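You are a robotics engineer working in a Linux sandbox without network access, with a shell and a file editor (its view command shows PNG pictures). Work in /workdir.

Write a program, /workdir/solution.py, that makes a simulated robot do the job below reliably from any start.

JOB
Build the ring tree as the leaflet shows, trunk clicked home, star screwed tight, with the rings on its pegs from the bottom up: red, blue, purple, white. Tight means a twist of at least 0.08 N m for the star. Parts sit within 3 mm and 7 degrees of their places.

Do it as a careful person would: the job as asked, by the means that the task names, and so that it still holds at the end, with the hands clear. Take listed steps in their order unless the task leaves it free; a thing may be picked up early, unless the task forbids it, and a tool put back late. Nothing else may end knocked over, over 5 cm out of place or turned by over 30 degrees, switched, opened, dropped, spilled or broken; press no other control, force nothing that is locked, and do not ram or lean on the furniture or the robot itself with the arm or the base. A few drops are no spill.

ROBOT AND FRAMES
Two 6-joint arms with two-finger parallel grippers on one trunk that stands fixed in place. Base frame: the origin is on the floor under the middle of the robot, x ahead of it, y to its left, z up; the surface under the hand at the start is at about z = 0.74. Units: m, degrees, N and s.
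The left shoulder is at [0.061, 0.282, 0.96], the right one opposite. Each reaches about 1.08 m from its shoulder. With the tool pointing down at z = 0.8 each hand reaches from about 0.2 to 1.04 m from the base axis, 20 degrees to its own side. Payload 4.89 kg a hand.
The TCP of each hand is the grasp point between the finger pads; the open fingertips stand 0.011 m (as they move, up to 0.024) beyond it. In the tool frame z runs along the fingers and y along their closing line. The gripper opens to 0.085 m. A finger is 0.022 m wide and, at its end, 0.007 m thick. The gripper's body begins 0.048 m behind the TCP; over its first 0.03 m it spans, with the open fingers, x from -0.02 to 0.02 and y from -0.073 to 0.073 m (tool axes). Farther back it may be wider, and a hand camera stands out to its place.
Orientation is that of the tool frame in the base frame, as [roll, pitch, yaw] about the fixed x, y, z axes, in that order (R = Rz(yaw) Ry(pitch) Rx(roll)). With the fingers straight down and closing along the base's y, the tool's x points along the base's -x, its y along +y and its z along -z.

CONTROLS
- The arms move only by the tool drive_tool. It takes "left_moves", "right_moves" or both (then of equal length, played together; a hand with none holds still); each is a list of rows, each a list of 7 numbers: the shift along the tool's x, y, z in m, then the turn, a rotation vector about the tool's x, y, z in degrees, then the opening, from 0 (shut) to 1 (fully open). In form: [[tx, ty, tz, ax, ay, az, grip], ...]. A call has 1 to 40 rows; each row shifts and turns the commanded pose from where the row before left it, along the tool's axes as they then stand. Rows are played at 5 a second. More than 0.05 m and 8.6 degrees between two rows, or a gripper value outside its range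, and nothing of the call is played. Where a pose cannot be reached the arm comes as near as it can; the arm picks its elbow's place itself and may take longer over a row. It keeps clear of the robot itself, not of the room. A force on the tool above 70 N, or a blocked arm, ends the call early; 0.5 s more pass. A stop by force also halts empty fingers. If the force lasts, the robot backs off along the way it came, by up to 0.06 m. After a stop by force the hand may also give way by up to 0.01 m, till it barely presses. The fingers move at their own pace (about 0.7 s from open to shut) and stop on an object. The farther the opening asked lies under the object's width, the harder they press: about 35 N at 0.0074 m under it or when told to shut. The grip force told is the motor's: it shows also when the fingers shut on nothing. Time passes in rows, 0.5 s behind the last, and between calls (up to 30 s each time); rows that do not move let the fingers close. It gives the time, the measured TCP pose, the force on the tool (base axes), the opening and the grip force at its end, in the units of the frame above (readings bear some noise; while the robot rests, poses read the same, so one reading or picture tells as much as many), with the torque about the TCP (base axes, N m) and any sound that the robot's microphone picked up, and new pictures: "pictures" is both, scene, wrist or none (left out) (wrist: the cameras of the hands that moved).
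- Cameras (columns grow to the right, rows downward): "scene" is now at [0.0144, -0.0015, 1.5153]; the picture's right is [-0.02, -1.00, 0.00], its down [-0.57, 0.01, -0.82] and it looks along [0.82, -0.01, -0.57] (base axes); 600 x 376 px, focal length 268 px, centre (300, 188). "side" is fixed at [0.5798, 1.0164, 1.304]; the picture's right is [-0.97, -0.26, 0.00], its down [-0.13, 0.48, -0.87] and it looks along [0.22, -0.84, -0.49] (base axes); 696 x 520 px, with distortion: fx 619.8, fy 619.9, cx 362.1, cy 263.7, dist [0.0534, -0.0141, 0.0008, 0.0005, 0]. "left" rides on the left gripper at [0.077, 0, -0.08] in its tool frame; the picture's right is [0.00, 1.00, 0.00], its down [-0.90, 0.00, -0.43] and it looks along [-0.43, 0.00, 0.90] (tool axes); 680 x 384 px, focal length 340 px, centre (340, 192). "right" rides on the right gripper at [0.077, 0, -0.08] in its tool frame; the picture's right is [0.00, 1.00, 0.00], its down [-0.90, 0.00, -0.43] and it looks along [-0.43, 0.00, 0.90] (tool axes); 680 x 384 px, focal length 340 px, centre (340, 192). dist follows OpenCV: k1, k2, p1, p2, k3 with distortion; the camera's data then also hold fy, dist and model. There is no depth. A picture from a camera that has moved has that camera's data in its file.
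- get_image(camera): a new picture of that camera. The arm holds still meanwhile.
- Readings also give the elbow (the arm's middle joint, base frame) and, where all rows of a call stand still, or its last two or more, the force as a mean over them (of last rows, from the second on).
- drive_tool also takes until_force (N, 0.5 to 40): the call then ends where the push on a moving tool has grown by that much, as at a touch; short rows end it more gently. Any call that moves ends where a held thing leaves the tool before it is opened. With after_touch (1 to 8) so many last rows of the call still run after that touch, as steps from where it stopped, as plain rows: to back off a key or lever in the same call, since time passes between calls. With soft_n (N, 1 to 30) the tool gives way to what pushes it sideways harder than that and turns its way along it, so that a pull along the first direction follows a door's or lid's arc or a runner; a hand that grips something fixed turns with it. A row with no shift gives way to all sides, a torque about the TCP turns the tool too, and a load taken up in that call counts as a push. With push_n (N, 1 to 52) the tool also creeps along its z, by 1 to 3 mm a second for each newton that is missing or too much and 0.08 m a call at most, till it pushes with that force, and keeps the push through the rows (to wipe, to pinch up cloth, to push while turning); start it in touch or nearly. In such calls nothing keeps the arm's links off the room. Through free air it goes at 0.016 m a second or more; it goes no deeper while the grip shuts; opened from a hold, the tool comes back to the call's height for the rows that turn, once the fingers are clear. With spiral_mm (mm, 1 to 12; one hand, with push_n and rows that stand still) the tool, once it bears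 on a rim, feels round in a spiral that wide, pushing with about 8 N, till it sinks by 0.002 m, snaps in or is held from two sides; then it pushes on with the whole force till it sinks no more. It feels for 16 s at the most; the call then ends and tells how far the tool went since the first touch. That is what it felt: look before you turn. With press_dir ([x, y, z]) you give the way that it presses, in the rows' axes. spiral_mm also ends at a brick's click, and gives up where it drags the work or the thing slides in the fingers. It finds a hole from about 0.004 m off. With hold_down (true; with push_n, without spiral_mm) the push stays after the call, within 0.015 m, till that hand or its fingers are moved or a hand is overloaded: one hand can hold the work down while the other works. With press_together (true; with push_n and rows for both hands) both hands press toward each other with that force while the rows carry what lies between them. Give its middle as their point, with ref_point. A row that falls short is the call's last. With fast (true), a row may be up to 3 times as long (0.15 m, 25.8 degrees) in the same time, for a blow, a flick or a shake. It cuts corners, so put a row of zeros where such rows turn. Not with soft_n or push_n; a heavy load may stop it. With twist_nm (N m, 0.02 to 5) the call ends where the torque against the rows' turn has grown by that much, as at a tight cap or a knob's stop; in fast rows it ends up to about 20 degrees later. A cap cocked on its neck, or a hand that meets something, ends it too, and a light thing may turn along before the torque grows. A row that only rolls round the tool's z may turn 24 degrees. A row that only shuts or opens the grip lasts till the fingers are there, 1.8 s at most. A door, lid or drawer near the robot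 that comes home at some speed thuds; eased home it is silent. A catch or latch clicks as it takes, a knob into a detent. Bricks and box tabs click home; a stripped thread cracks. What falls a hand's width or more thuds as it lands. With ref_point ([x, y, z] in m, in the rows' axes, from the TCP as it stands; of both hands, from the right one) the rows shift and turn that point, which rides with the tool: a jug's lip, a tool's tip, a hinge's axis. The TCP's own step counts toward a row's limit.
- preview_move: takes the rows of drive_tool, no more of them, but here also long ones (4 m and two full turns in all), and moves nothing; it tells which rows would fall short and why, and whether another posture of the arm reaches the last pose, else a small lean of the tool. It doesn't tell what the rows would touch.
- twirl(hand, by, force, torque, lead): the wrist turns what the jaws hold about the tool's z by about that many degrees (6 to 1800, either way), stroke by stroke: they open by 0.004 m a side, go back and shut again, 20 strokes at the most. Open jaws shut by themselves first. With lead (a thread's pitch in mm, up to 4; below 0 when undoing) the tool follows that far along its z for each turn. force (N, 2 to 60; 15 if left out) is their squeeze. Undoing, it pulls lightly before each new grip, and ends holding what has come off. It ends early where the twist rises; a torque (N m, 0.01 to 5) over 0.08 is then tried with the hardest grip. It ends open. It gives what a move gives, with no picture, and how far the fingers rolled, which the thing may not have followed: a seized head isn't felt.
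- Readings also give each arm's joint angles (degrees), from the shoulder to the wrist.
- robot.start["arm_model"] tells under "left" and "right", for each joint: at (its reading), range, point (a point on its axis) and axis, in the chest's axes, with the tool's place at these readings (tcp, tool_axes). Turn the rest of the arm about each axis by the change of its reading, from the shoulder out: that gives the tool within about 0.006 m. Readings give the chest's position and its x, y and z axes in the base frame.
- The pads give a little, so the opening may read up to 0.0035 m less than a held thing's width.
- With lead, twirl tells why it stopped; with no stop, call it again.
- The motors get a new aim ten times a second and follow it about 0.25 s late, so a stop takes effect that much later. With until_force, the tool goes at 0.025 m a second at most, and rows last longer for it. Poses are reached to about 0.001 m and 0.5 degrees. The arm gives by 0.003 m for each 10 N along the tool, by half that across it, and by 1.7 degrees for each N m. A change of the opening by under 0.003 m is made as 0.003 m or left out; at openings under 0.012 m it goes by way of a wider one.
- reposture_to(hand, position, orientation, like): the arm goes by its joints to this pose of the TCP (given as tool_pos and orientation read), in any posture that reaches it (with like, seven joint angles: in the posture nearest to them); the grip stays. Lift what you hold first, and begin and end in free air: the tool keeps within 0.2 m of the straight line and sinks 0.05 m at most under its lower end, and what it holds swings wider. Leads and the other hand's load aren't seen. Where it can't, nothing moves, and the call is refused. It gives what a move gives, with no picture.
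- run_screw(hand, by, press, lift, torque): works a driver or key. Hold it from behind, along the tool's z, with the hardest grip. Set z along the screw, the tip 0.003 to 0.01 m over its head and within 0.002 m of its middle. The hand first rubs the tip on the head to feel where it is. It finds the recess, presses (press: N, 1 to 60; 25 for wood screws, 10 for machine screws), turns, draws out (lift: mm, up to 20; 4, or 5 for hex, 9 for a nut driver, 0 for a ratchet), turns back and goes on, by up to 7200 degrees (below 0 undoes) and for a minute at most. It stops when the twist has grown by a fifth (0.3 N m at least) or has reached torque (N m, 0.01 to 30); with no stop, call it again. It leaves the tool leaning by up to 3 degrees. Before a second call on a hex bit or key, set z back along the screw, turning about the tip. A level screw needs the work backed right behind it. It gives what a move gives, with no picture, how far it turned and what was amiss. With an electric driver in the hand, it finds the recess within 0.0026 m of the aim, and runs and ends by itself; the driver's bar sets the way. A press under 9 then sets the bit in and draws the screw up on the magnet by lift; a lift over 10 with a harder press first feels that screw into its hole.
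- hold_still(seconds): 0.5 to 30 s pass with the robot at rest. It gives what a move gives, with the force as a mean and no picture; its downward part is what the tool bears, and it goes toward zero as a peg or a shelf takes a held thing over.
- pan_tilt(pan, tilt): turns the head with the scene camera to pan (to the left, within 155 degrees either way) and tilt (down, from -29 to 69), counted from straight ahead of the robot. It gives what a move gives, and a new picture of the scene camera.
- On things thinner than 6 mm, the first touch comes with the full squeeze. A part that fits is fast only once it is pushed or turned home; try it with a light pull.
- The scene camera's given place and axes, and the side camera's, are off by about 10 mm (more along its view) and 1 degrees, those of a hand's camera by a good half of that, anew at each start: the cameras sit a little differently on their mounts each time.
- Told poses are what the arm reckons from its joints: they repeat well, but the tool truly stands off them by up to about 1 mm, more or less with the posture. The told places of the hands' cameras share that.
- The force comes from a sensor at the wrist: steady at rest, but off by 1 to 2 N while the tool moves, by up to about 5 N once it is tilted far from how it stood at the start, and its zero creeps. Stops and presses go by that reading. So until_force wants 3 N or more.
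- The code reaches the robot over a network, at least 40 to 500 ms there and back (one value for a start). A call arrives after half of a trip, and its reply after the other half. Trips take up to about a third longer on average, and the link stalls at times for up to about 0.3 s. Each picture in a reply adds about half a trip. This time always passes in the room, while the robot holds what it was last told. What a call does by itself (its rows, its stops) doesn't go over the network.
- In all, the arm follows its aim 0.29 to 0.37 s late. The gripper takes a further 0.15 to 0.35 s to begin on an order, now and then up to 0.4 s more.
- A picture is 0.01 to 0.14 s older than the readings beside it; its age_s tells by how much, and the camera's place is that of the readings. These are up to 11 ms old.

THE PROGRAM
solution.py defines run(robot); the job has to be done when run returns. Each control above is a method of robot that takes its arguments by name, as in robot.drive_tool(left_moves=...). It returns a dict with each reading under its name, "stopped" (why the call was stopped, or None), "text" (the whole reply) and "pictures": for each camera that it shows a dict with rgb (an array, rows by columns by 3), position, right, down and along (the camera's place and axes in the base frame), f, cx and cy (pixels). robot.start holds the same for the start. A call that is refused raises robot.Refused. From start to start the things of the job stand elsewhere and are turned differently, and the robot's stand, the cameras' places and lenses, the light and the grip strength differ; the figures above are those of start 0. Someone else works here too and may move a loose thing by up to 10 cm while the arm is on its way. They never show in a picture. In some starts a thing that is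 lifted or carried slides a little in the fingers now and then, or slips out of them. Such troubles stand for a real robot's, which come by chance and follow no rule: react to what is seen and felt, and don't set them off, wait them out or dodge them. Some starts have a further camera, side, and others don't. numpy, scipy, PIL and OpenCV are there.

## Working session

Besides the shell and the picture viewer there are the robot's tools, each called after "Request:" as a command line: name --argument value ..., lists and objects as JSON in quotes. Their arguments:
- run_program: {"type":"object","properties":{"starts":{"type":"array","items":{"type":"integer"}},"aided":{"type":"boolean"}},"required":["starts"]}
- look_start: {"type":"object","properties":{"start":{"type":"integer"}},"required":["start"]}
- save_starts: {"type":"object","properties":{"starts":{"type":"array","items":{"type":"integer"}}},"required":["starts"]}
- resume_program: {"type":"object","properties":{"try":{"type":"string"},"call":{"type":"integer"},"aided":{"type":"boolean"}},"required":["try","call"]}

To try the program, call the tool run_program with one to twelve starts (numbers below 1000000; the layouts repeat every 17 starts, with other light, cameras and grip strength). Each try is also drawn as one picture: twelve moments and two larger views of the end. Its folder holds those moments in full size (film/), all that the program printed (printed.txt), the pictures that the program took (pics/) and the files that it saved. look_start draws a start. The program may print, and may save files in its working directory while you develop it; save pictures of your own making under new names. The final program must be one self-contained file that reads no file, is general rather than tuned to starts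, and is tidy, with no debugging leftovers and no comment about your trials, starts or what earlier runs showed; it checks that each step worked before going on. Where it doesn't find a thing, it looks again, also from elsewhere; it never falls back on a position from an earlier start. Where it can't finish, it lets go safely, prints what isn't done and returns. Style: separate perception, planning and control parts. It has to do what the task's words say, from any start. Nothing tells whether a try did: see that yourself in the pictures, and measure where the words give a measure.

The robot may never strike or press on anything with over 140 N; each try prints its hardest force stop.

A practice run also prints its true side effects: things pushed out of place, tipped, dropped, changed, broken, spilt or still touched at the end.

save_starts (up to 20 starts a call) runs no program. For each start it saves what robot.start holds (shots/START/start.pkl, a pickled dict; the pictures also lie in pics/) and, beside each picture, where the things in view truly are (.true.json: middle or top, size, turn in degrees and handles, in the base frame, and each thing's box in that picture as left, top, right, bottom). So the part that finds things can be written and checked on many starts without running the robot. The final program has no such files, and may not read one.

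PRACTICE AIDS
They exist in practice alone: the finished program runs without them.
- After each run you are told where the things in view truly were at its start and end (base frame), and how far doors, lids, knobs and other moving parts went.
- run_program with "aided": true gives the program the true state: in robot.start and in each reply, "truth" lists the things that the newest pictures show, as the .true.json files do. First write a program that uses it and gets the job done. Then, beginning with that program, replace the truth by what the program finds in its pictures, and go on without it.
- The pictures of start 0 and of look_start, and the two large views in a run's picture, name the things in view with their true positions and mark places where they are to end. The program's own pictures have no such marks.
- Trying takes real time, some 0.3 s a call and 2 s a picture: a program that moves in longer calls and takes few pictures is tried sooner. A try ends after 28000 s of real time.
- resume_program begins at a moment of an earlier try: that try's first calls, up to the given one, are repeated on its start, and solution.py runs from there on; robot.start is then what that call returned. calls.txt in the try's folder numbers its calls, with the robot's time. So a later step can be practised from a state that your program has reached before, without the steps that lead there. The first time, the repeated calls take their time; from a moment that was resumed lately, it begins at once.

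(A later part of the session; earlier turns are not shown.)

```bash
cd /workdir && cat src/p4_grasps.py
```

```text
# ---- grasps

@dataclass(eq=False)
class Grasp:
    pose: np.ndarray
    width: float
    cost: float
    opening: float


def pinch(width, bottom, top, tilt, roll=0, cost=0.0, frame=np.eye(4)):
    """A grasp on a frame's z axis between two heights, with the tool tilted toward its x."""
    tool, tip = aim(0, tilt, roll), fingertip(width)
    pad = apply(tool, [(x, 0, tip - back) for x in np.linspace(-PAD_HALF_WIDTH, PAD_HALF_WIDTH, 12)
                       for back in np.linspace(0, PAD_LENGTH, 20)])
    height = bottom - pad[:, 2].min()
    pose = frame @ shift(-pad[pad[:, 2] + height <= top, 0].mean(), 0, height) @ tool
    return Grasp(pose, width, cost + abs(tilt) / 60 + roll / 900, min(FULL_OPENING, width + 0.018))


def bough_grasps(kind):
    """Across the plate, or else by a peg to draw a far bough nearer."""
    options = [pinch(0.03, 0.002, PLATE_HEIGHT, tilt, roll, offset / 0.07, shift(-offset))
               for offset in (0, 0.012, 0.025, 0.04, 0.055) if offset < BOUGH_LENGTHS[kind] / 2 - 0.02
               for tilt, roll in ((0, 0), (15, 0), (28, 0), (40, 0), (0, 180), (20, 180), (40, 180))]
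    return options + [pinch(0.0164, 0.0115, 0.019, 40, roll, 4 + abs(swing) / 40, shift(x) @ turn("z", 90 + swing))
                      for x in peg_offsets(kind) for swing in (0, -20, 20, -40, 40) for roll in (0, 180)]


def trunk_grasps():
    """Across the trunk, with the tool square to it or pointing toward its foot."""
    return [pinch(0.014, 0.002, 0.014, tilt, roll, abs(along - 0.09) / 0.1 - tilt / 36 + 1 - roll / 450,
                  inverse(lying("trunk")) @ shift(along - TRUNK_LENGTH / 2) @ turn("z", 180))
            for along in (0.09, 0.115, 0.14, 0.17, 0.195) for tilt in (0, 22, 45) for roll in (0, 180)]


def star_grasps():
    """By its sides, to turn it round or stand it up; and by its faces, from above, to screw it on."""
    sideways = [pinch(0.031, 0.002, 0.016, tilt, roll, 0.5, inverse(lying("star")) @ shift(-0.012) @ turn("z", 180))
                for tilt in (48, 38, 25, 0, -25, -45) for roll in (0, 180)]
    return sideways + [pinch(0.0088, 0.031, 0.06, 0)]


@cache
def grasps_of(kind):
    """The ways to hold a part, with the tool's pose in the part's frame; the easiest first."""
    if kind == "base":
        options = [pinch(0.048, 0.023, SOCKET_TOP, tilt, roll) for tilt in (0, 20, 35, 48) for roll in (0, 180)]
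    elif kind == "bead":
        options = [pinch(0.032, 0.006, BEAD_HEIGHT, tilt, roll) for tilt in (0, 22, 40, 47) for roll in (0, 180)]
    elif kind == "ring":
        options = [pinch(0.0232, 0.002, 0.0095, tilt, roll) for tilt in (0, 15, 28, 42) for roll in (0, 180)]
    else:
        options = {"trunk": trunk_grasps, "star": star_grasps}.get(kind, lambda: bough_grasps(kind))()
    skin = shape_of(kind).skin
    return sorted((grasp for grasp in options
                   if gap_to_hand(apply(inverse(grasp.pose), skin), grasp.opening, FINGER_BOXES) > 0.005),
                  key=lambda grasp: grasp.cost)


# ---- the leaflet's steps

HOVER, STAGING = 0.012, 0.05


@dataclass(eq=False)
class Seat:
    """Where a part is to go: onto a host, which it first meets at the height entry, or onto the table."""
    kind: str
    place: np.ndarray
    entry: float = 0.0
    host: Part = None

    @property
    def pose(self):
        return self.place if self.host is None else self.host.pose @ self.place

    @property
    def screws(self):
        return self.kind == "star" and self.host is not None

    @property
    def turns(self):
        return symmetries("ring" if self.screws else self.kind)

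    @property
    def grasps(self):
        return [grasp for grasp in grasps_of(self.kind) if not self.screws or lean(grasp.pose) > 179]


@dataclass(frozen=True)
class Step:
    """A part to go on the base, on the trunk at a level, or on a bough's peg (level 0 or 1)."""
    kind: str
    host: str
    level: int = 0
    colour: str = ""

    def __str__(self):
        return f"{self.colour} {self.kind} on the {self.host}".strip()

    def seat(self, tree):
        host = next(part for part in tree if part.kind == self.host)
        if self.kind == "trunk":
            return Seat(self.kind, shift(z=SOCKET_FLOOR), SOCKET_TOP - SOCKET_FLOOR, host)
        if self.kind == "ring":
            peg = shift(peg_offsets(self.host)[self.level], 0, PLATE_HEIGHT)
            return Seat(self.kind, peg, PEG_TOP - PLATE_HEIGHT, host)
        height = SOCKET_TOP - SOCKET_FLOOR + self.level * (BEAD_HEIGHT + PLATE_HEIGHT)
        height += BEAD_HEIGHT * (self.kind in BOUGH_LENGTHS)
        return Seat(self.kind, shift(z=height) @ turn("z", 90 * self.level), TRUNK_LENGTH + STUD_LENGTH - height, host)


def leaflet_steps():
    yield Step("trunk", "base")
    for level, bough in enumerate(BOUGH_LENGTHS):
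        yield Step("bead", "trunk", level)
        yield Step(bough, "trunk", level)
        yield from (Step("ring", bough, peg, RING_COLOURS[level]) for peg in range(len(peg_offsets(bough))))
    yield Step("star", "trunk", len(BOUGH_LENGTHS))


STEPS = list(leaflet_steps())


# ---- moving a part to a seat

@dataclass(eq=False)
class Plan:
    """A hand takes a part, turned by twin, from the approach pose on, and puts it on its seat, turned by turned."""
    part: Part
    seat: Seat
    cost: float
    side: str
    grasp: Grasp
    twin: np.ndarray
    approach: np.ndarray
    turned: np.ndarray


def crowding(gap):
    return 1.5 * float(ramp(gap, 0.008, TIGHT))


def best_option(options, rate):
    """The cheapest of (cost, option), once rate has added its cost to each; rate gives None for a bad one."""
    best = None
    for cost, option in sorted(options, key=lambda entry: entry[0]):
        if best and best[0] <= cost:
            break
        rated = rate(option)
        if rated and (best is None or cost + rated[0] < best[0]):
            best = (cost + rated[0], option, *rated[1:])
    return best


def cheapest(plans):
    return min((plan for plan in plans if plan), key=lambda plan: plan.cost, default=None)


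def plan_pick(space, part, grasp):
    """The best way to close this grasp on a part: (cost, its twin turn, the pose to approach from), or None."""
    options = []
    for twin in symmetries(part.kind, flipped=True):
        tool = part.pose @ twin @ grasp.pose
        joints = joints_for(space.side, tool) if tool[2, 2] < -0.3 and abs(tool[2, 1]) < 0.15 else None
        if joints is not None:
            options.append((strain(joints), twin))

    def rate(twin):
        way = space.way_out(part.pose @ twin @ grasp.pose, grasp.opening)
        return way and (crowding(way[1]), way[0])

    return best_option(options, rate)


def plan_place(space, seat, grasp):
    """The best way to lower a part held with this grasp onto its seat: (cost, its turn there), or None."""
    options = []
    for turned in seat.turns:
        tool = seat.pose @ turned @ grasp.pose
        ends = [joints_for(space.side, raised(tool, height)) for height in (0, seat.entry + STAGING)]
        if tool[2, 2] < 0.05 and all(joints is not None for joints in ends):
            options.append((max(map(strain, ends)), turned))

    def rate(turned):
        tool = seat.pose @ turned @ grasp.pose
        gap = space.gap_along(tool, raised(tool, seat.entry + STAGING), grasp.opening)
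        return gap >= TIGHT and space.way_out(tool, grasp.opening) and (crowding(gap),)

    return best_option(options, rate)


def parked(side):
    return joints_for(side, shift(0.38, 0.40 if side == "left" else -0.34, 1.10) @ aim(0, 0))


@dataclass(eq=False)
class Scene:
    """The tree so far, the loose parts, the leaflet, and the area of the table that the parts were laid out on."""
    tree: list
    loose: list
    leaflet: np.ndarray
    area: ConvexHull

    def space(self, side, without=None, seat=None, other_joints=None):
        """The room for an arm, leaving out a part that it holds and what lies right under its seat."""
        points = np.concatenate([part.skin for part in self.tree + self.loose if part is not without] + [np.zeros((0, 3))])
        if seat is not None and seat.host is not None:
            local = apply(inverse(seat.pose), points)
            points = points[(local[:, 2] > 0.001) | (np.linalg.norm(local[:, :2], axis=1) > 0.035)]
        return Space(side, points, self.leaflet, parked(other_side(side)) if other_joints is None else other_joints)

    def changed(self, part, pose):
        """This scene with a part moved, and the part as it then is."""
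        moved = replace(part, pose=pose)
        tree, loose = ([moved if other is part else other for other in parts] for parts in (self.tree, self.loose))
        return replace(self, tree=tree, loose=loose), moved

    def after(self, step, part):
        """This scene once a step is done with that part."""
        return replace(self, tree=[*self.tree, Part(step.kind, step.seat(self.tree).pose)],
                       loose=[other for other in self.loose if other is not part])

    def parts_for(self, step):
        """The loose parts that would do for a step, nearest to the tree first."""
        return sorted((part for part in self.loose if (part.kind, part.colour) == (step.kind, step.colour)),
                      key=lambda part: distance(part.pose, self.tree[0].pose))

    def picker(self, part):
        space = cache(lambda side: self.space(side, part))
        return cache(lambda side, grasp: plan_pick(space(side), part, grasp))

    def placer(self, part, seat):
        space = cache(lambda side: self.space(side, part, seat))
        return cache(lambda side, grasp: plan_place(space(side), seat, grasp))

    def direct(self, part, seat, pick=None, place=None):
        """The best plan that takes a part to its seat in one go, or None."""
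        pick, place = pick or self.picker(part), place or self.placer(part, seat)

        def rate(hold):
            return pick(*hold) and place(*hold) and (pick(*hold)[0] + place(*hold)[0],)

        best = best_option(holds(seat.grasps), rate)
        return best and Plan(part, seat, best[0], *best[1], *pick(*best[1])[1:], place(*best[1])[1])

    def spots(self, footprint):
        """The points of a grid at which a footprint lies within the area."""
        low, high, edges = self.area.min_bound, self.area.max_bound, self.area.equations
        spots = np.mgrid[low[0]:high[0]:0.015, low[1]:high[1]:0.015].reshape(2, -1).T
        return spots[((spots[:, None] + footprint) @ edges[:, :2].T + edges[:, 2]).max(axis=(1, 2)) < 0.005]

    def free_places(self, part, rest, tree):
        """Poses in which a part would rest on a free spot of the table, clear of that tree too; the handiest first."""
        others = cKDTree(np.concatenate([other.skin[:, :2] for other in tree + self.tree + self.loose if other is not part]))
        options = []
        for yaw in range(0, 360 // len(symmetries(part.kind)) if lean(rest) < 1 else 360, 30):
            footprint = thinned(apply(turn("z", yaw) @ rest, part.shape.skin) * (1, 1, 0), 0.015)[:, :2]
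            spots = self.spots(footprint)
            gaps = np.minimum(others.query(spots[:, None] + footprint, distance_upper_bound=0.05)[0].min(axis=1), 0.05)
            costs = (np.abs(spots[:, 0] - 0.7) + 0.3 * np.linalg.norm(spots - part.middle[:2], axis=1) - 4 * gaps
                     + 0.2 * ramp(np.linalg.norm(spots - tree[0].middle[:2], axis=1), 0.25, 0.1))
            options += [(costs[k], yaw, spots[k]) for k in np.flatnonzero(gaps > 0.022)]
        tried = []
        for _, yaw, spot in sorted(options, key=lambda option: option[0]):
            if all(yaw != other_yaw or np.linalg.norm(spot - other) > 0.05 for other_yaw, other in tried):
                tried.append((yaw, spot))
                yield on_table(*spot, yaw) @ rest

    def relay(self, part, seat, later=None, stages=1):
        """The best plan that puts a part down where it can be taken on to its seat in the later scene; or None."""
        later = later or self
        pick, place, plans = self.picker(part), later.placer(part, seat), []
        if not (any(pick(*hold) for _, hold in holds(grasps_of(part.kind)))
                and any(place(*hold) for _, hold in holds(seat.grasps))):
            return None
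        rest = np.eye(4) if seat.screws and stages == 1 else lying(part.kind)
        for pose in itertools.islice(self.free_places(part, rest, later.tree), 80):
            plan = self.direct(part, Seat(part.kind, pose), pick)
            scene, moved = later.changed(part, pose)
            onward = plan and (scene.direct(moved, seat, place=place) if stages == 1 else scene.relay(moved, seat))
            if onward:
                plans.append(replace(plan, cost=plan.cost + onward.cost + 1))
            if len(plans) * stages >= 5:
                break
        return cheapest(plans)

    def plan(self, step):
        """The next move toward a step: one that does it, or one that lays its part ready; or None."""
        seat, parts = step.seat(self.tree), self.parts_for(step)
        plans = [self.direct(part, seat) for part in parts]
        easy = [plan for plan in plans if plan and plan.cost < cheapest(plans).cost + 0.8]
        if easy and easy[0].cost < 3.5:
            return easy[0]
        return (cheapest([*plans, *(self.relay(part, seat) for part in parts[:2])])
                or cheapest(self.relay(part, seat, stages=2) for part in parts[:1]))

    # ---- looking ahead

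    def in_the_way(self, site):
        """The loose parts that lie where the base would stand."""
        return [part for part in self.loose if np.linalg.norm(part.skin[:, :2] - site[:2, 3], axis=1).min() < 0.083]

    def within_reach(self, part):
        pick = self.picker(part)
        return any(pick(*hold) and pick(*hold)[0] < 1.5 for _, hold in holds(grasps_of(part.kind)))

    def timely_move(self, site):
        """A plan for a part that the tree, growing on that site, would put out of reach; or None."""
        scene, covered = self.changed(self.tree[0], site)[0], self.in_the_way(site)
        for step in STEPS:
            parts = scene.parts_for(step)
            part = next((part for part in parts if part not in covered and scene.within_reach(part)), None)
            if parts and not part:
                part, seat = parts[0], step.seat(scene.tree)
                plan = self.relay(part, seat, scene) or self.relay(part, seat, scene, stages=2)
                if plan:
                    return plan
            scene = scene.after(step, part)
        return None

    def hardship(self, site):
        """How awkward the seats of a tree on that site would be to reach; infinite if one can't be."""
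        covered = self.in_the_way(site)
        scenes = [replace(self, tree=[Part("base", site)], loose=[part for part in self.loose if part not in covered])]
        for step in STEPS[:-1]:
            scenes.append(scenes[-1].after(step, next(iter(scenes[-1].parts_for(step)), None)))
        total = 0.0
        for step, scene in zip(STEPS[::-1], scenes[::-1]):
            seat = step.seat(scene.tree)
            place = scene.placer(next(iter(scene.parts_for(step)), None), seat)
            best = best_option(holds(seat.grasps), lambda hold: place(*hold))
            if best is None:
                return math.inf
            total += best[0]
        return total

    def site(self):
        """The base's pose for building, its x along the longest bough: where it is, or else near by; or None."""
        base = self.tree[0].pose
        sites = [shift(*(spot - base[:2, 3])) @ base for spot in self.spots(0.07 * circle(12))]
        sites = [site for site in sites if any(
            joints_for(side, raised(site, 0.415) @ aim(bearing(site[:3, 3] - arm_origin(side)) - bearing(site[:3, 0]), 0))
            is not None for side in SIDES)]
        sites.sort(key=lambda site: distance(site, base) + 0.08 * len(self.in_the_way(site)))
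        for site in [base, *sites[:40:2]]:
            hardship, site = min(((self.hardship(option), option) for option in (site, site @ turn("z", 90))),
                                 key=lambda entry: entry[0])
            if hardship < math.inf:
                return site
        return None


def holds(grasps):
    return [(grasp.cost, (side, grasp)) for grasp in grasps for side in SIDES]
```

```bash
cd /workdir && cat src/p5_control.py src/p6_job.py dev_log.py dev_e1.py
```

```text
# ======================================================================================
# 4. Control
# ======================================================================================

class Trouble(Exception):
    """A step didn't work out."""


class Hand:
    """Moves one arm, and keeps track of where it was told to be."""

    MOST_ROWS = 40

    def __init__(self, robot, side):
        self.robot, self.side = robot, side
        self.reply = robot.start
        self.mount = NOMINAL_MOUNT
        self.reading_error = np.zeros(3)
        self.pose = self.measured_pose
        self.opening = self.width

    @property
    def measured_pose(self):
        rotation = Rotation.from_euler("xyz", self.reply[self.side + "_orientation"], degrees=True)
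        return make_pose(self.reply[self.side + "_tool_pos"] - self.reading_error, rotation.as_matrix())

    @property
    def height(self):
        return self.measured_pose[2, 3]

    @property
    def width(self):
        return self.reply[self.side + "_width"]

    @property
    def force(self):
        return np.array(self.reply[self.side + "_ft_force"])

    @property
    def torque(self):
        return np.array(self.reply[self.side + "_ft_torque"])

    @property
    def joints(self):
        return np.delete(self.reply[self.side + "_joint angles"], 2)

    @property
    def heard(self):
        return self.reply.get("heard") or ""

    def play(self, poses, **options):
        """Drives the tool through the poses, one to a row; tells why it was stopped, if it was."""
        for first in range(0, len(poses), self.MOST_ROWS):
            rows, pose = [], self.pose
            for following in poses[first:first + self.MOST_ROWS]:
                step, pose = inverse(pose) @ following, following
                swing = Rotation.from_matrix(step[:3, :3]).as_rotvec(degrees=True)
                rows.append([*map(float, step[:3, 3]), *map(float, swing), min(1.0, self.opening / FULL_OPENING)])
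            self.reply = self.robot.drive_tool(**{self.side + "_moves": rows}, **options)
            stopped, self.pose = self.reply["stopped"], pose
            if "push_n" in options:
                self.pose = self.measured_pose
            elif stopped or distance(pose, self.measured_pose) > 0.02:
                stopped, self.pose = stopped or "the arm fell short", self.measured_pose
            if stopped:
                return stopped
        return None

    @staticmethod
    def _eased(pose_at, stride):
        """Poses along a curve that start and end gently, with no row longer than the stride."""
        for count in itertools.count(3):
            poses = [pose_at(share * share * (3 - 2 * share)) for share in np.linspace(0, 1, count + 1)]
            if all(distance(a, b) < stride and angle_between(a, b) < 8 for a, b in zip(poses, poses[1:])):
                return poses[1:]

    def _sweep(self, poses):
        stopped = self.play(poses + poses[-1:])
        if stopped:
            raise Trouble(f"a move of the {self.side} hand was stopped: {stopped}")

    def travel(self, postures, stride):
        """Passes through the postures in free air."""
        poses = []
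        for a, b in zip(postures, postures[1:]):
            poses += self._eased(lambda share: arm_at(self.side, a + share * (b - a))[0], stride)
        self._sweep(poses)

    def slide(self, goal, stride=0.02):
        """Goes in a straight line through free air."""
        self._sweep(self._eased(lambda share: between(self.pose, goal, share), stride))

    def feel(self, goal, force, crawl=0.0):
        """Goes in a straight line, the last stretch at a crawl; tells whether it met that much force."""
        length = max(distance(self.pose, goal), angle_between(self.pose, goal) / 400, 1e-4)
        crawl = min(crawl, length)
        marks = np.r_[np.linspace(0, length - crawl, 1 + math.ceil((length - crawl) / 0.01))[1:],
                      np.linspace(length - crawl, length, 1 + math.ceil(crawl / 0.0012))[1:]]
        return bool(self.play([between(self.pose, goal, mark / length) for mark in marks], until_force=force))

    def press(self, force, seconds, **options):
        """Pushes straight down with that force."""
        down = [float(value) for value in -self.pose[2, :3]]
        self.play([self.pose] * round(5 * seconds), push_n=force, press_dir=down, **options)

    def spin(self, centre, degrees, stride, **options):
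        """Turns the tool clockwise round a vertical axis; tells why it was stopped, if it was."""
        angles = np.linspace(0, degrees, 1 + math.ceil(abs(degrees) / stride))[1:]
        return self.play([shift(*centre) @ turn("z", -angle) @ shift(*-centre) @ self.pose for angle in angles], **options)

    def grip(self, opening):
        self.opening = max(0.0, opening)
        self.play([self.pose] * 2)

    def look(self):
        """Takes a picture. The camera's place tells the tool's pose more steadily than the readings do."""
        view = View(self.robot.get_image(camera=self.side)["pictures"][self.side], self.width, self.mount)
        self.reading_error = self.reply[self.side + "_tool_pos"] - view.tool[:3, 3]
        self.pose = view.tool
        return view


# ======================================================================================
# 5. The job
# ======================================================================================

KIT = {"base": 1, "trunk": 1, "bead": 5, "ring": 8, "star": 1, **dict.fromkeys(BOUGH_LENGTHS, 1)}
SURVEY = {"left": [(0.66, 0.5, 30), (0.89, 0.5, 42), (0.89, 0.24, 42), (0.66, 0.24, 30)],
          "right": [(0.66, 0.02, 30), (0.89, 0.02, 42), (0.89, -0.24, 42), (0.66, -0.24, 30)]}


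@dataclass
class Load:
    """A part in a hand, and its pose in the tool frame."""
    hand: Hand
    part: Part
    grasp: Grasp
    pose: np.ndarray

    @property
    def points(self):
        return apply(self.pose, thinned(self.part.shape.skin, 0.006))

    @property
    def held(self):
        return self.grasp.width - 0.005 < self.hand.width < self.grasp.width + 0.003


class Bench:
    """The two hands, what is known of the parts, and the moves that keep that knowledge fresh."""

    def __init__(self, robot):
        self.hands = {side: Hand(robot, side) for side in SIDES}
        self.loose, self.tree = [], []
        self.leaflet, self.area = on_table(0.96, 0.2), None
        self.load = None

    @property
    def planner(self):
        return Planner(self.tree + self.loose, self.leaflet, self.area)

    def things(self, without=None):
        return as_things(part for part in self.tree + self.loose if part is not without)

    def space(self, hand, seat=None):
        other = self.hands[other_side(hand.side)]
        return self.planner.space(hand.side, self.load and self.load.part, seat, other.joints)

    # ---- getting about

    def go(self, hand, goal, space=None):
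        """Takes a hand through free air to a pose."""
        joints = joints_for(hand.side, goal, LEEWAY)
        points = self.load.points if self.load and self.load.hand is hand else None
        start = joints_for(hand.side, hand.pose, 3 * LEEWAY)
        path = joints is not None and (space or self.space(hand)).route(
            hand.joints if start is None else start, joints, max(hand.opening, hand.width), points)
        if not path:
            raise Trouble(f"no free way for the {hand.side} hand")
        self.check(hand.travel(path, 0.045 if points is None else 0.035))

    @staticmethod
    def check(stopped):
        if stopped:
            raise Trouble(f"a move was stopped: {stopped}")

    def park(self, hand):
        if np.abs(hand.joints - parked(hand.side)).max() > 3:
            self.go(hand, arm_at(hand.side, parked(hand.side))[0])

    def use(self, side):
        """The hand on that side, once the other is out of its way."""
        self.park(self.hands[other_side(side)])
        return self.hands[side]

    def view_of(self, side, target, reach, slants, azimuths, headroom=0.05):
        """A picture of a place, with open fingers; None if that hand can't get one."""
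        hand = self.use(side)
        space = self.space(hand)
        space.floor += headroom
        tools = viewpoints(space, hand.mount, target, reach, slants, azimuths, self.load and self.load.points)
        if not tools:
            return None
        if not self.load and space.gap(hand.joints, FULL_OPENING) > TIGHT:
            hand.opening = FULL_OPENING
        self.go(hand, tools[0], space)
        return self.look_at_load() if self.load else hand.look()

    # ---- looking the table over

    def overview(self, side, swing=0):
        views = [self.view_of(side, (x, y, TABLE_Z), 0.37, [slant, slant + 10, slant - 10],
                              [swing] if not self.tree else [swing, swing - 30, swing + 30], 0.09)
                 for x, y, slant in SURVEY[side]]
        return [view for view in views if view]

    def calibrate(self, side, views, base):
        """Finds the camera's place on a hand, from the views so far and from two close ones of the base."""
        hand, facing = self.hands[side], bearing(base.middle - arm_origin(side))
        for slants, swings in (([25, 35, 50, 60], (-30, -15)), ([55, 45], (30, 15))):
            view = self.view_of(side, base.middle, 0.24, slants, [facing + swing for swing in swings])
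            views += [view] if view else []
        seen = [(view, found[0].pose) for view in views for found in [sightings(view, ["base"])] if found]
        if seen:
            hand.mount, _ = calibrate_on_base(*zip(*seen))
        for view in views:
            view.mount = hand.mount

    def first_survey(self):
        views = {side: self.overview(side) for side in SIDES}
        for side in SIDES:
            self.hands[side].mount = calibrate_on_fingers(views[side])
        self.take_stock(views["left"] + views["right"])
        if not self.tree:
            raise Trouble("the base isn't in sight")
        self.leaflet = find_leaflet(views["left"] + views["right"], self.loose)
        for side in ("right", "left"):
            self.calibrate(side, views[side], self.tree[0])
        self.take_stock(views["left"] + views["right"])
        self.area = ConvexHull(np.concatenate([part.skin[:, :2] for part in self.tree + self.loose]))

    def take_stock(self, views):
        parts = find_parts(views, KIT)
        self.tree = [part for part in parts if part.kind == "base"]
        self.loose = [part for part in parts if part.kind != "base"]
        name_colours([part for part in parts if part.kind == "ring"], RING_COLOURS * 2)

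    # ---- picking up

    def pick(self, plan):
        hand, part, grasp = self.use(plan.side), plan.part, plan.grasp
        hand.opening = grasp.opening
        self.go(hand, plan.approach)
        view = hand.look()
        fit = locate(view, part.kind, part.pose, 0.008, (0,), self.things(part))
        if not fit.good:
            raise Trouble(f"the {part.name} isn't where it was")
        part.pose = fit.pose
        above = hand.pose
        self.check(hand.feel(hand.go_by(view, part.pose @ plan.twin @ grasp.pose), 6))
        hand.grip(grasp.width - 0.01)
        view = hand.look()
        fit = refine([view], alone(part.kind), part.pose, np.minimum(resting(part.kind), 0.01), self.things(part))
        self.load = Load(hand, part, grasp, inverse(view.tool) @ fit.pose @ plan.twin)
        if not self.load.held:
            raise Trouble(f"the {part.name} isn't in the hand")
        self.check(hand.slide(above))

    # ---- putting down

    def look_at_load(self):
        """Takes a picture and finds the held part in it."""
        load = self.load
        view = load.hand.look()
        if not load.held:
            raise Trouble(f"the {load.part.name} slipped out")
        fit = follow_load(view, load.part.kind, view.tool @ load.pose, self.things(load.part))
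        if fit.good:
            load.pose = inverse(view.tool) @ fit.pose
        view.carried = [(load.part.shape, view.tool @ load.pose)]
        return view

    def look_at_tree(self, views, host):
        others = as_things(part for part in self.loose if not self.load or part is not self.load.part)
        fit = follow_tree(views, self.tree, others)
        if fit.edges < 30:
            return
        if not fit.good:
            raise Trouble("the tree isn't where it was")
        change = fit.pose @ inverse(self.tree[0].pose)
        for part in self.tree:
            part.pose = change @ part.pose
        if host is not self.tree[0]:
            host.pose = follow_host(views, host, others + as_things(part for part in self.tree if part is not host)).pose

    def line_up(self, seat, turned):
        """Brings the held part right over its seat; gives the last view."""
        load, hand = self.load, self.load.hand

        def over_seat(height):
            return seat.pose @ shift(z=seat.entry + height) @ turned @ inverse(load.pose)

        if load.part.kind == "trunk":
            facing = bearing(over_seat(0)[:3, 2])
            view = self.view_of(hand.side, seat.host.middle, 0.26, [45, 35, 55], [facing, facing - 25, facing + 25], 0)
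            self.look_at_tree([view], seat.host)
        self.go(hand, over_seat(STAGING))
        views = []
        for _ in range(4):
            views.append(self.look_at_load())
            if seat.host:
                self.look_at_tree(views[:1] + views[1:][-1:], seat.host)
            goal = over_seat(HOVER)
            if distance(views[-1].tool @ load.pose, goal @ load.pose) < 0.0009 and angle_between(views[-1].tool, goal) < 0.8:
                break
            self.check(hand.slide(hand.go_by(views[-1], goal), 0.012))
            if not seat.host:
                return views[-1]
        return views[-1]

    def lower(self, seat, turned, view, force=8):
        """Lowers the held part onto its seat; tells how far it stays short of it."""
        load, hand = self.load, self.load.hand
        along = seat.pose[:3, 2]
        goal = hand.go_by(view, seat.pose @ turned @ inverse(load.pose)) if seat.host else \
            shift(*(-HOVER * along)) @ hand.pose
        hand.feel(shift(*(-0.001 * along)) @ goal, force, 0.005)
        return float((hand.pose[:3, 3] - goal[:3, 3]) @ along)

    def release(self, pose):
        """Lets the held part go at that pose and draws the hand back."""
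        load, hand = self.load, self.load.hand
        space = self.space(hand, Seat(pose, []))
        hand.grip(load.grasp.opening)
        load.part.pose, self.load = pose, None
        way = self.space(hand, Seat(pose, [])).way_out(hand.pose, hand.opening, LEEWAY) or \
            space.way_out(hand.pose, hand.opening, LEEWAY)
        self.check(hand.slide(way[0] if way else raised(hand.pose, 0.07)))
        return hand.look()


# ---- development hooks
import pickle as _pk, time as _time, traceback as _tb
_LOG = open("log.txt", "w", buffering=1)
_VIEWS, _FITS, _T = [], [], [0.0]
np.set_printoptions(precision=4, suppress=True, linewidth=200)
def say(*a): print("%6.1f" % _T[0], *a, file=_LOG)
def _delta(a, b):
    return "d(mm)=%s r=%s" % (((b[:3, 3] - a[:3, 3]) * 1000).round(1), Rotation.from_matrix(b[:3, :3] @ a[:3, :3].T).as_rotvec(degrees=True).round(1))
_look = Hand.look
def _look2(self):
    v = _look(self); v.number = len(_VIEWS)
    _VIEWS.append({k: x for k, x in v.__dict__.items() if k != "rgb"}); cv2.imwrite("v%03d.png" % v.number, v.rgb[..., ::-1])
    return v
Hand.look = _look2
_play = Hand._play
def _play2(self, poses, **o):
    goal = poses[-1]; r = _play(self, poses, **o); _T[0] = self.reply["time_s"]
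    extra = {k: v for k, v in self.reply.items() if not k.startswith(("left", "right", "chest", "head")) and k not in ("time_s", "text", "pictures", "stopped", "truth", "taken", "stops so far") and not k.startswith("stopped in") and v}
    if r or o or extra or len(poses) == 2:
        say("   play", self.side[0], len(poses), {k: v for k, v in o.items() if k != "press_dir"}, "stop:", r and r.replace("stopped in ", "").replace("the force on the tool changed by as much as was asked", "TOUCH").split(";")[0], "off", ((self.measured_pose - goal)[:3, 3] * 1000).round(1), "F", self.force.round(1), "w", self.width, extra or "")
    return r
Hand._play = _play2
def _wrap_fit(name, pose_of, kinds_of):
    f = globals()[name]
    def g(*a, **k):
        views = a[0] if isinstance(a[0], list) else [a[0]]
        before = pose_of(a).copy(); fit = f(*a, **k)
        if name != "locate" or a[3] == 0.008 and len(a[4]) <= 5 and _T[0] > 0 and _QUIET[0] == 0:
            pieces = kinds_of(a, before)
            say("  ", name, pieces[0][0], "v", [v.number for v in views], "sc %.2f sn %.2f n %d" % (fit.score, fit.snug, fit.edges), _delta(before, fit.pose))
            _FITS.append((name, [(v.number, v.mount) for v in views], pieces, before, fit.pose, fit.score))
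        return fit
    globals()[name] = g
_QUIET = [0]
_sightings = sightings
def sightings(*a, **k):
    _QUIET[0] += 1
    try: return _sightings(*a, **k)
    finally: _QUIET[0] -= 1
_wrap_fit("locate", lambda a: a[2], lambda a, b: [(a[1], np.eye(4))])
_wrap_fit("follow_load", lambda a: a[2], lambda a, b: [(a[1], np.eye(4))])
_wrap_fit("follow_tree", lambda a: a[1][0].pose, lambda a, b: [(p.kind, inverse(b) @ p.pose) for p in a[1]])
_wrap_fit("follow_host", lambda a: a[1].pose, lambda a, b: [(a[1].kind, np.eye(4))])
_pick = Bench.pick
def _pick2(self, plan):
    g = plan.grasp
    say("PICK", plan.part.name, plan.part.middle[:2].round(3), plan.side, "tilt", round(180 - lean(g.pose)), "cam", "low" if g.pose[2, 0] <= 1e-6 else "high", "at", g.pose[:3, 3].round(3), "cost %.1f" % plan.cost, "to", plan.seat.host.kind if plan.seat.host else plan.seat.pose[:2, 3].round(3))
    return _pick(self, plan)
Bench.pick = _pick2
def _save(bench=None):
    _pk.dump((_VIEWS, _FITS), open("fits.pkl", "wb"))
def keep_state(bench, name):
    say("STATE", name)
    _pk.dump(dict(tree=[(p.kind, p.pose, p.colour, p.colour_votes) for p in bench.tree], loose=[(p.kind, p.pose, p.colour, p.colour_votes) for p in bench.loose], leaflet=bench.leaflet, area=bench.area.points, mounts={s: h.mount for s, h in bench.hands.items()}), open(name + ".pkl", "wb"))
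def load_state(bench, path):
    d = _pk.load(open(path, "rb"))
    bench.tree, bench.loose = ([Part(k, p, colour=c, colour_votes=v) for k, p, c, v in d[n]] for n in ("tree", "loose"))
    bench.leaflet, bench.area = d["leaflet"], ConvexHull(d["area"])
    for s, h in bench.hands.items(): h.mount = d["mounts"][s]

def run(robot):
    b = Bench(robot)
    try:
        load_state(b, "/workdir/runs/009_start1/s0.pkl")
        for p in b.loose:
            if p.kind == "trunk": p.pose = p.pose @ shift(z=TRUNK_LENGTH) @ turn("x", 180)
        def put(kind, seat, colour=""):
            P = b.planner
            plans = [P.direct(p, seat, list(P.picks(p))) for p in b.loose if p.kind == kind and p.colour == colour]
            plan = min((p for p in plans if p), key=lambda p: p.cost)
            b.pick(plan); view = b.line_up(seat, plan.turned)
            short = b.lower(seat, plan.turned, view); say("short", round(short, 4))
            hand = b.load.hand
            v = b.release(raised(seat.pose @ plan.turned, short if kind == "trunk" else 0))
            b.loose.remove(plan.part); b.tree.append(plan.part)
            if kind != "trunk": b.look_at_tree([v], plan.part)
            return plan.part
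        trunk = put("trunk", seat_for("trunk", b.tree[0])); keep_state(b, "s1")
        top = trunk.pose @ shift(z=TRUNK_LENGTH + STUD_LENGTH)
        opts = [(strain(j), side, t) for side in SIDES for a in range(0, 360, 15) for t in [shift(*top[:3, 3]) @ shift(z=0.0245 + 0.03) @ aim(a, 0)] for j in [joints_for(side, t)] if j is not None]
        _, side, tool = min(opts, key=lambda o: o[0])
        hand = b.use(side); b.go(hand, tool); hand.grip(0)
        v = hand.look(); b.look_at_tree([v], b.tree[0])
        fit = refine([v], alone("trunk"), trunk.pose, np.array([0.0005, 0.0005, 0.01, 0.005, 0.005, 0.01]), as_things(b.tree[:1])); say("trunk", fit.score, _delta(trunk.pose, fit.pose))
        hand.feel(raised(tool, -0.05), 4, 0.03); say("tip z", hand.measured_pose[2, 3] - 0.0245 - 0.74)
        for f in (10, 20, 30, 40, 50):
            z = hand.measured_pose[2, 3]; hand.press(f, 2); say("press", f, round(hand.measured_pose[2, 3] - z, 4), "tip z", hand.measured_pose[2, 3] - 0.0245 - 0.74)
            if "click" in hand.reply["text"]: say(hand.reply["text"]); break
        hand.slide(raised(hand.pose, 0.01)); hand.feel(raised(hand.pose, -0.02), 3, 0.02); say("tip z", hand.measured_pose[2, 3] - 0.0245 - 0.74)
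        hand.slide(tool); v = hand.look()
        trunk.pose = b.tree[0].pose @ shift(z=SOCKET_FLOOR)
        b.look_at_tree([v], trunk)
        keep_state(b, "s2")
        put("bead", seat_for("bead", trunk, 0))
        bough = put("longest bough", seat_for("longest bough", trunk, 0))
        put("ring", seat_for("ring", bough, 0), "red")
        put("ring", seat_for("ring", bough, 1), "red"); keep_state(b, "s3")
    except Exception:
        say(_tb.format_exc())
    _save()
```

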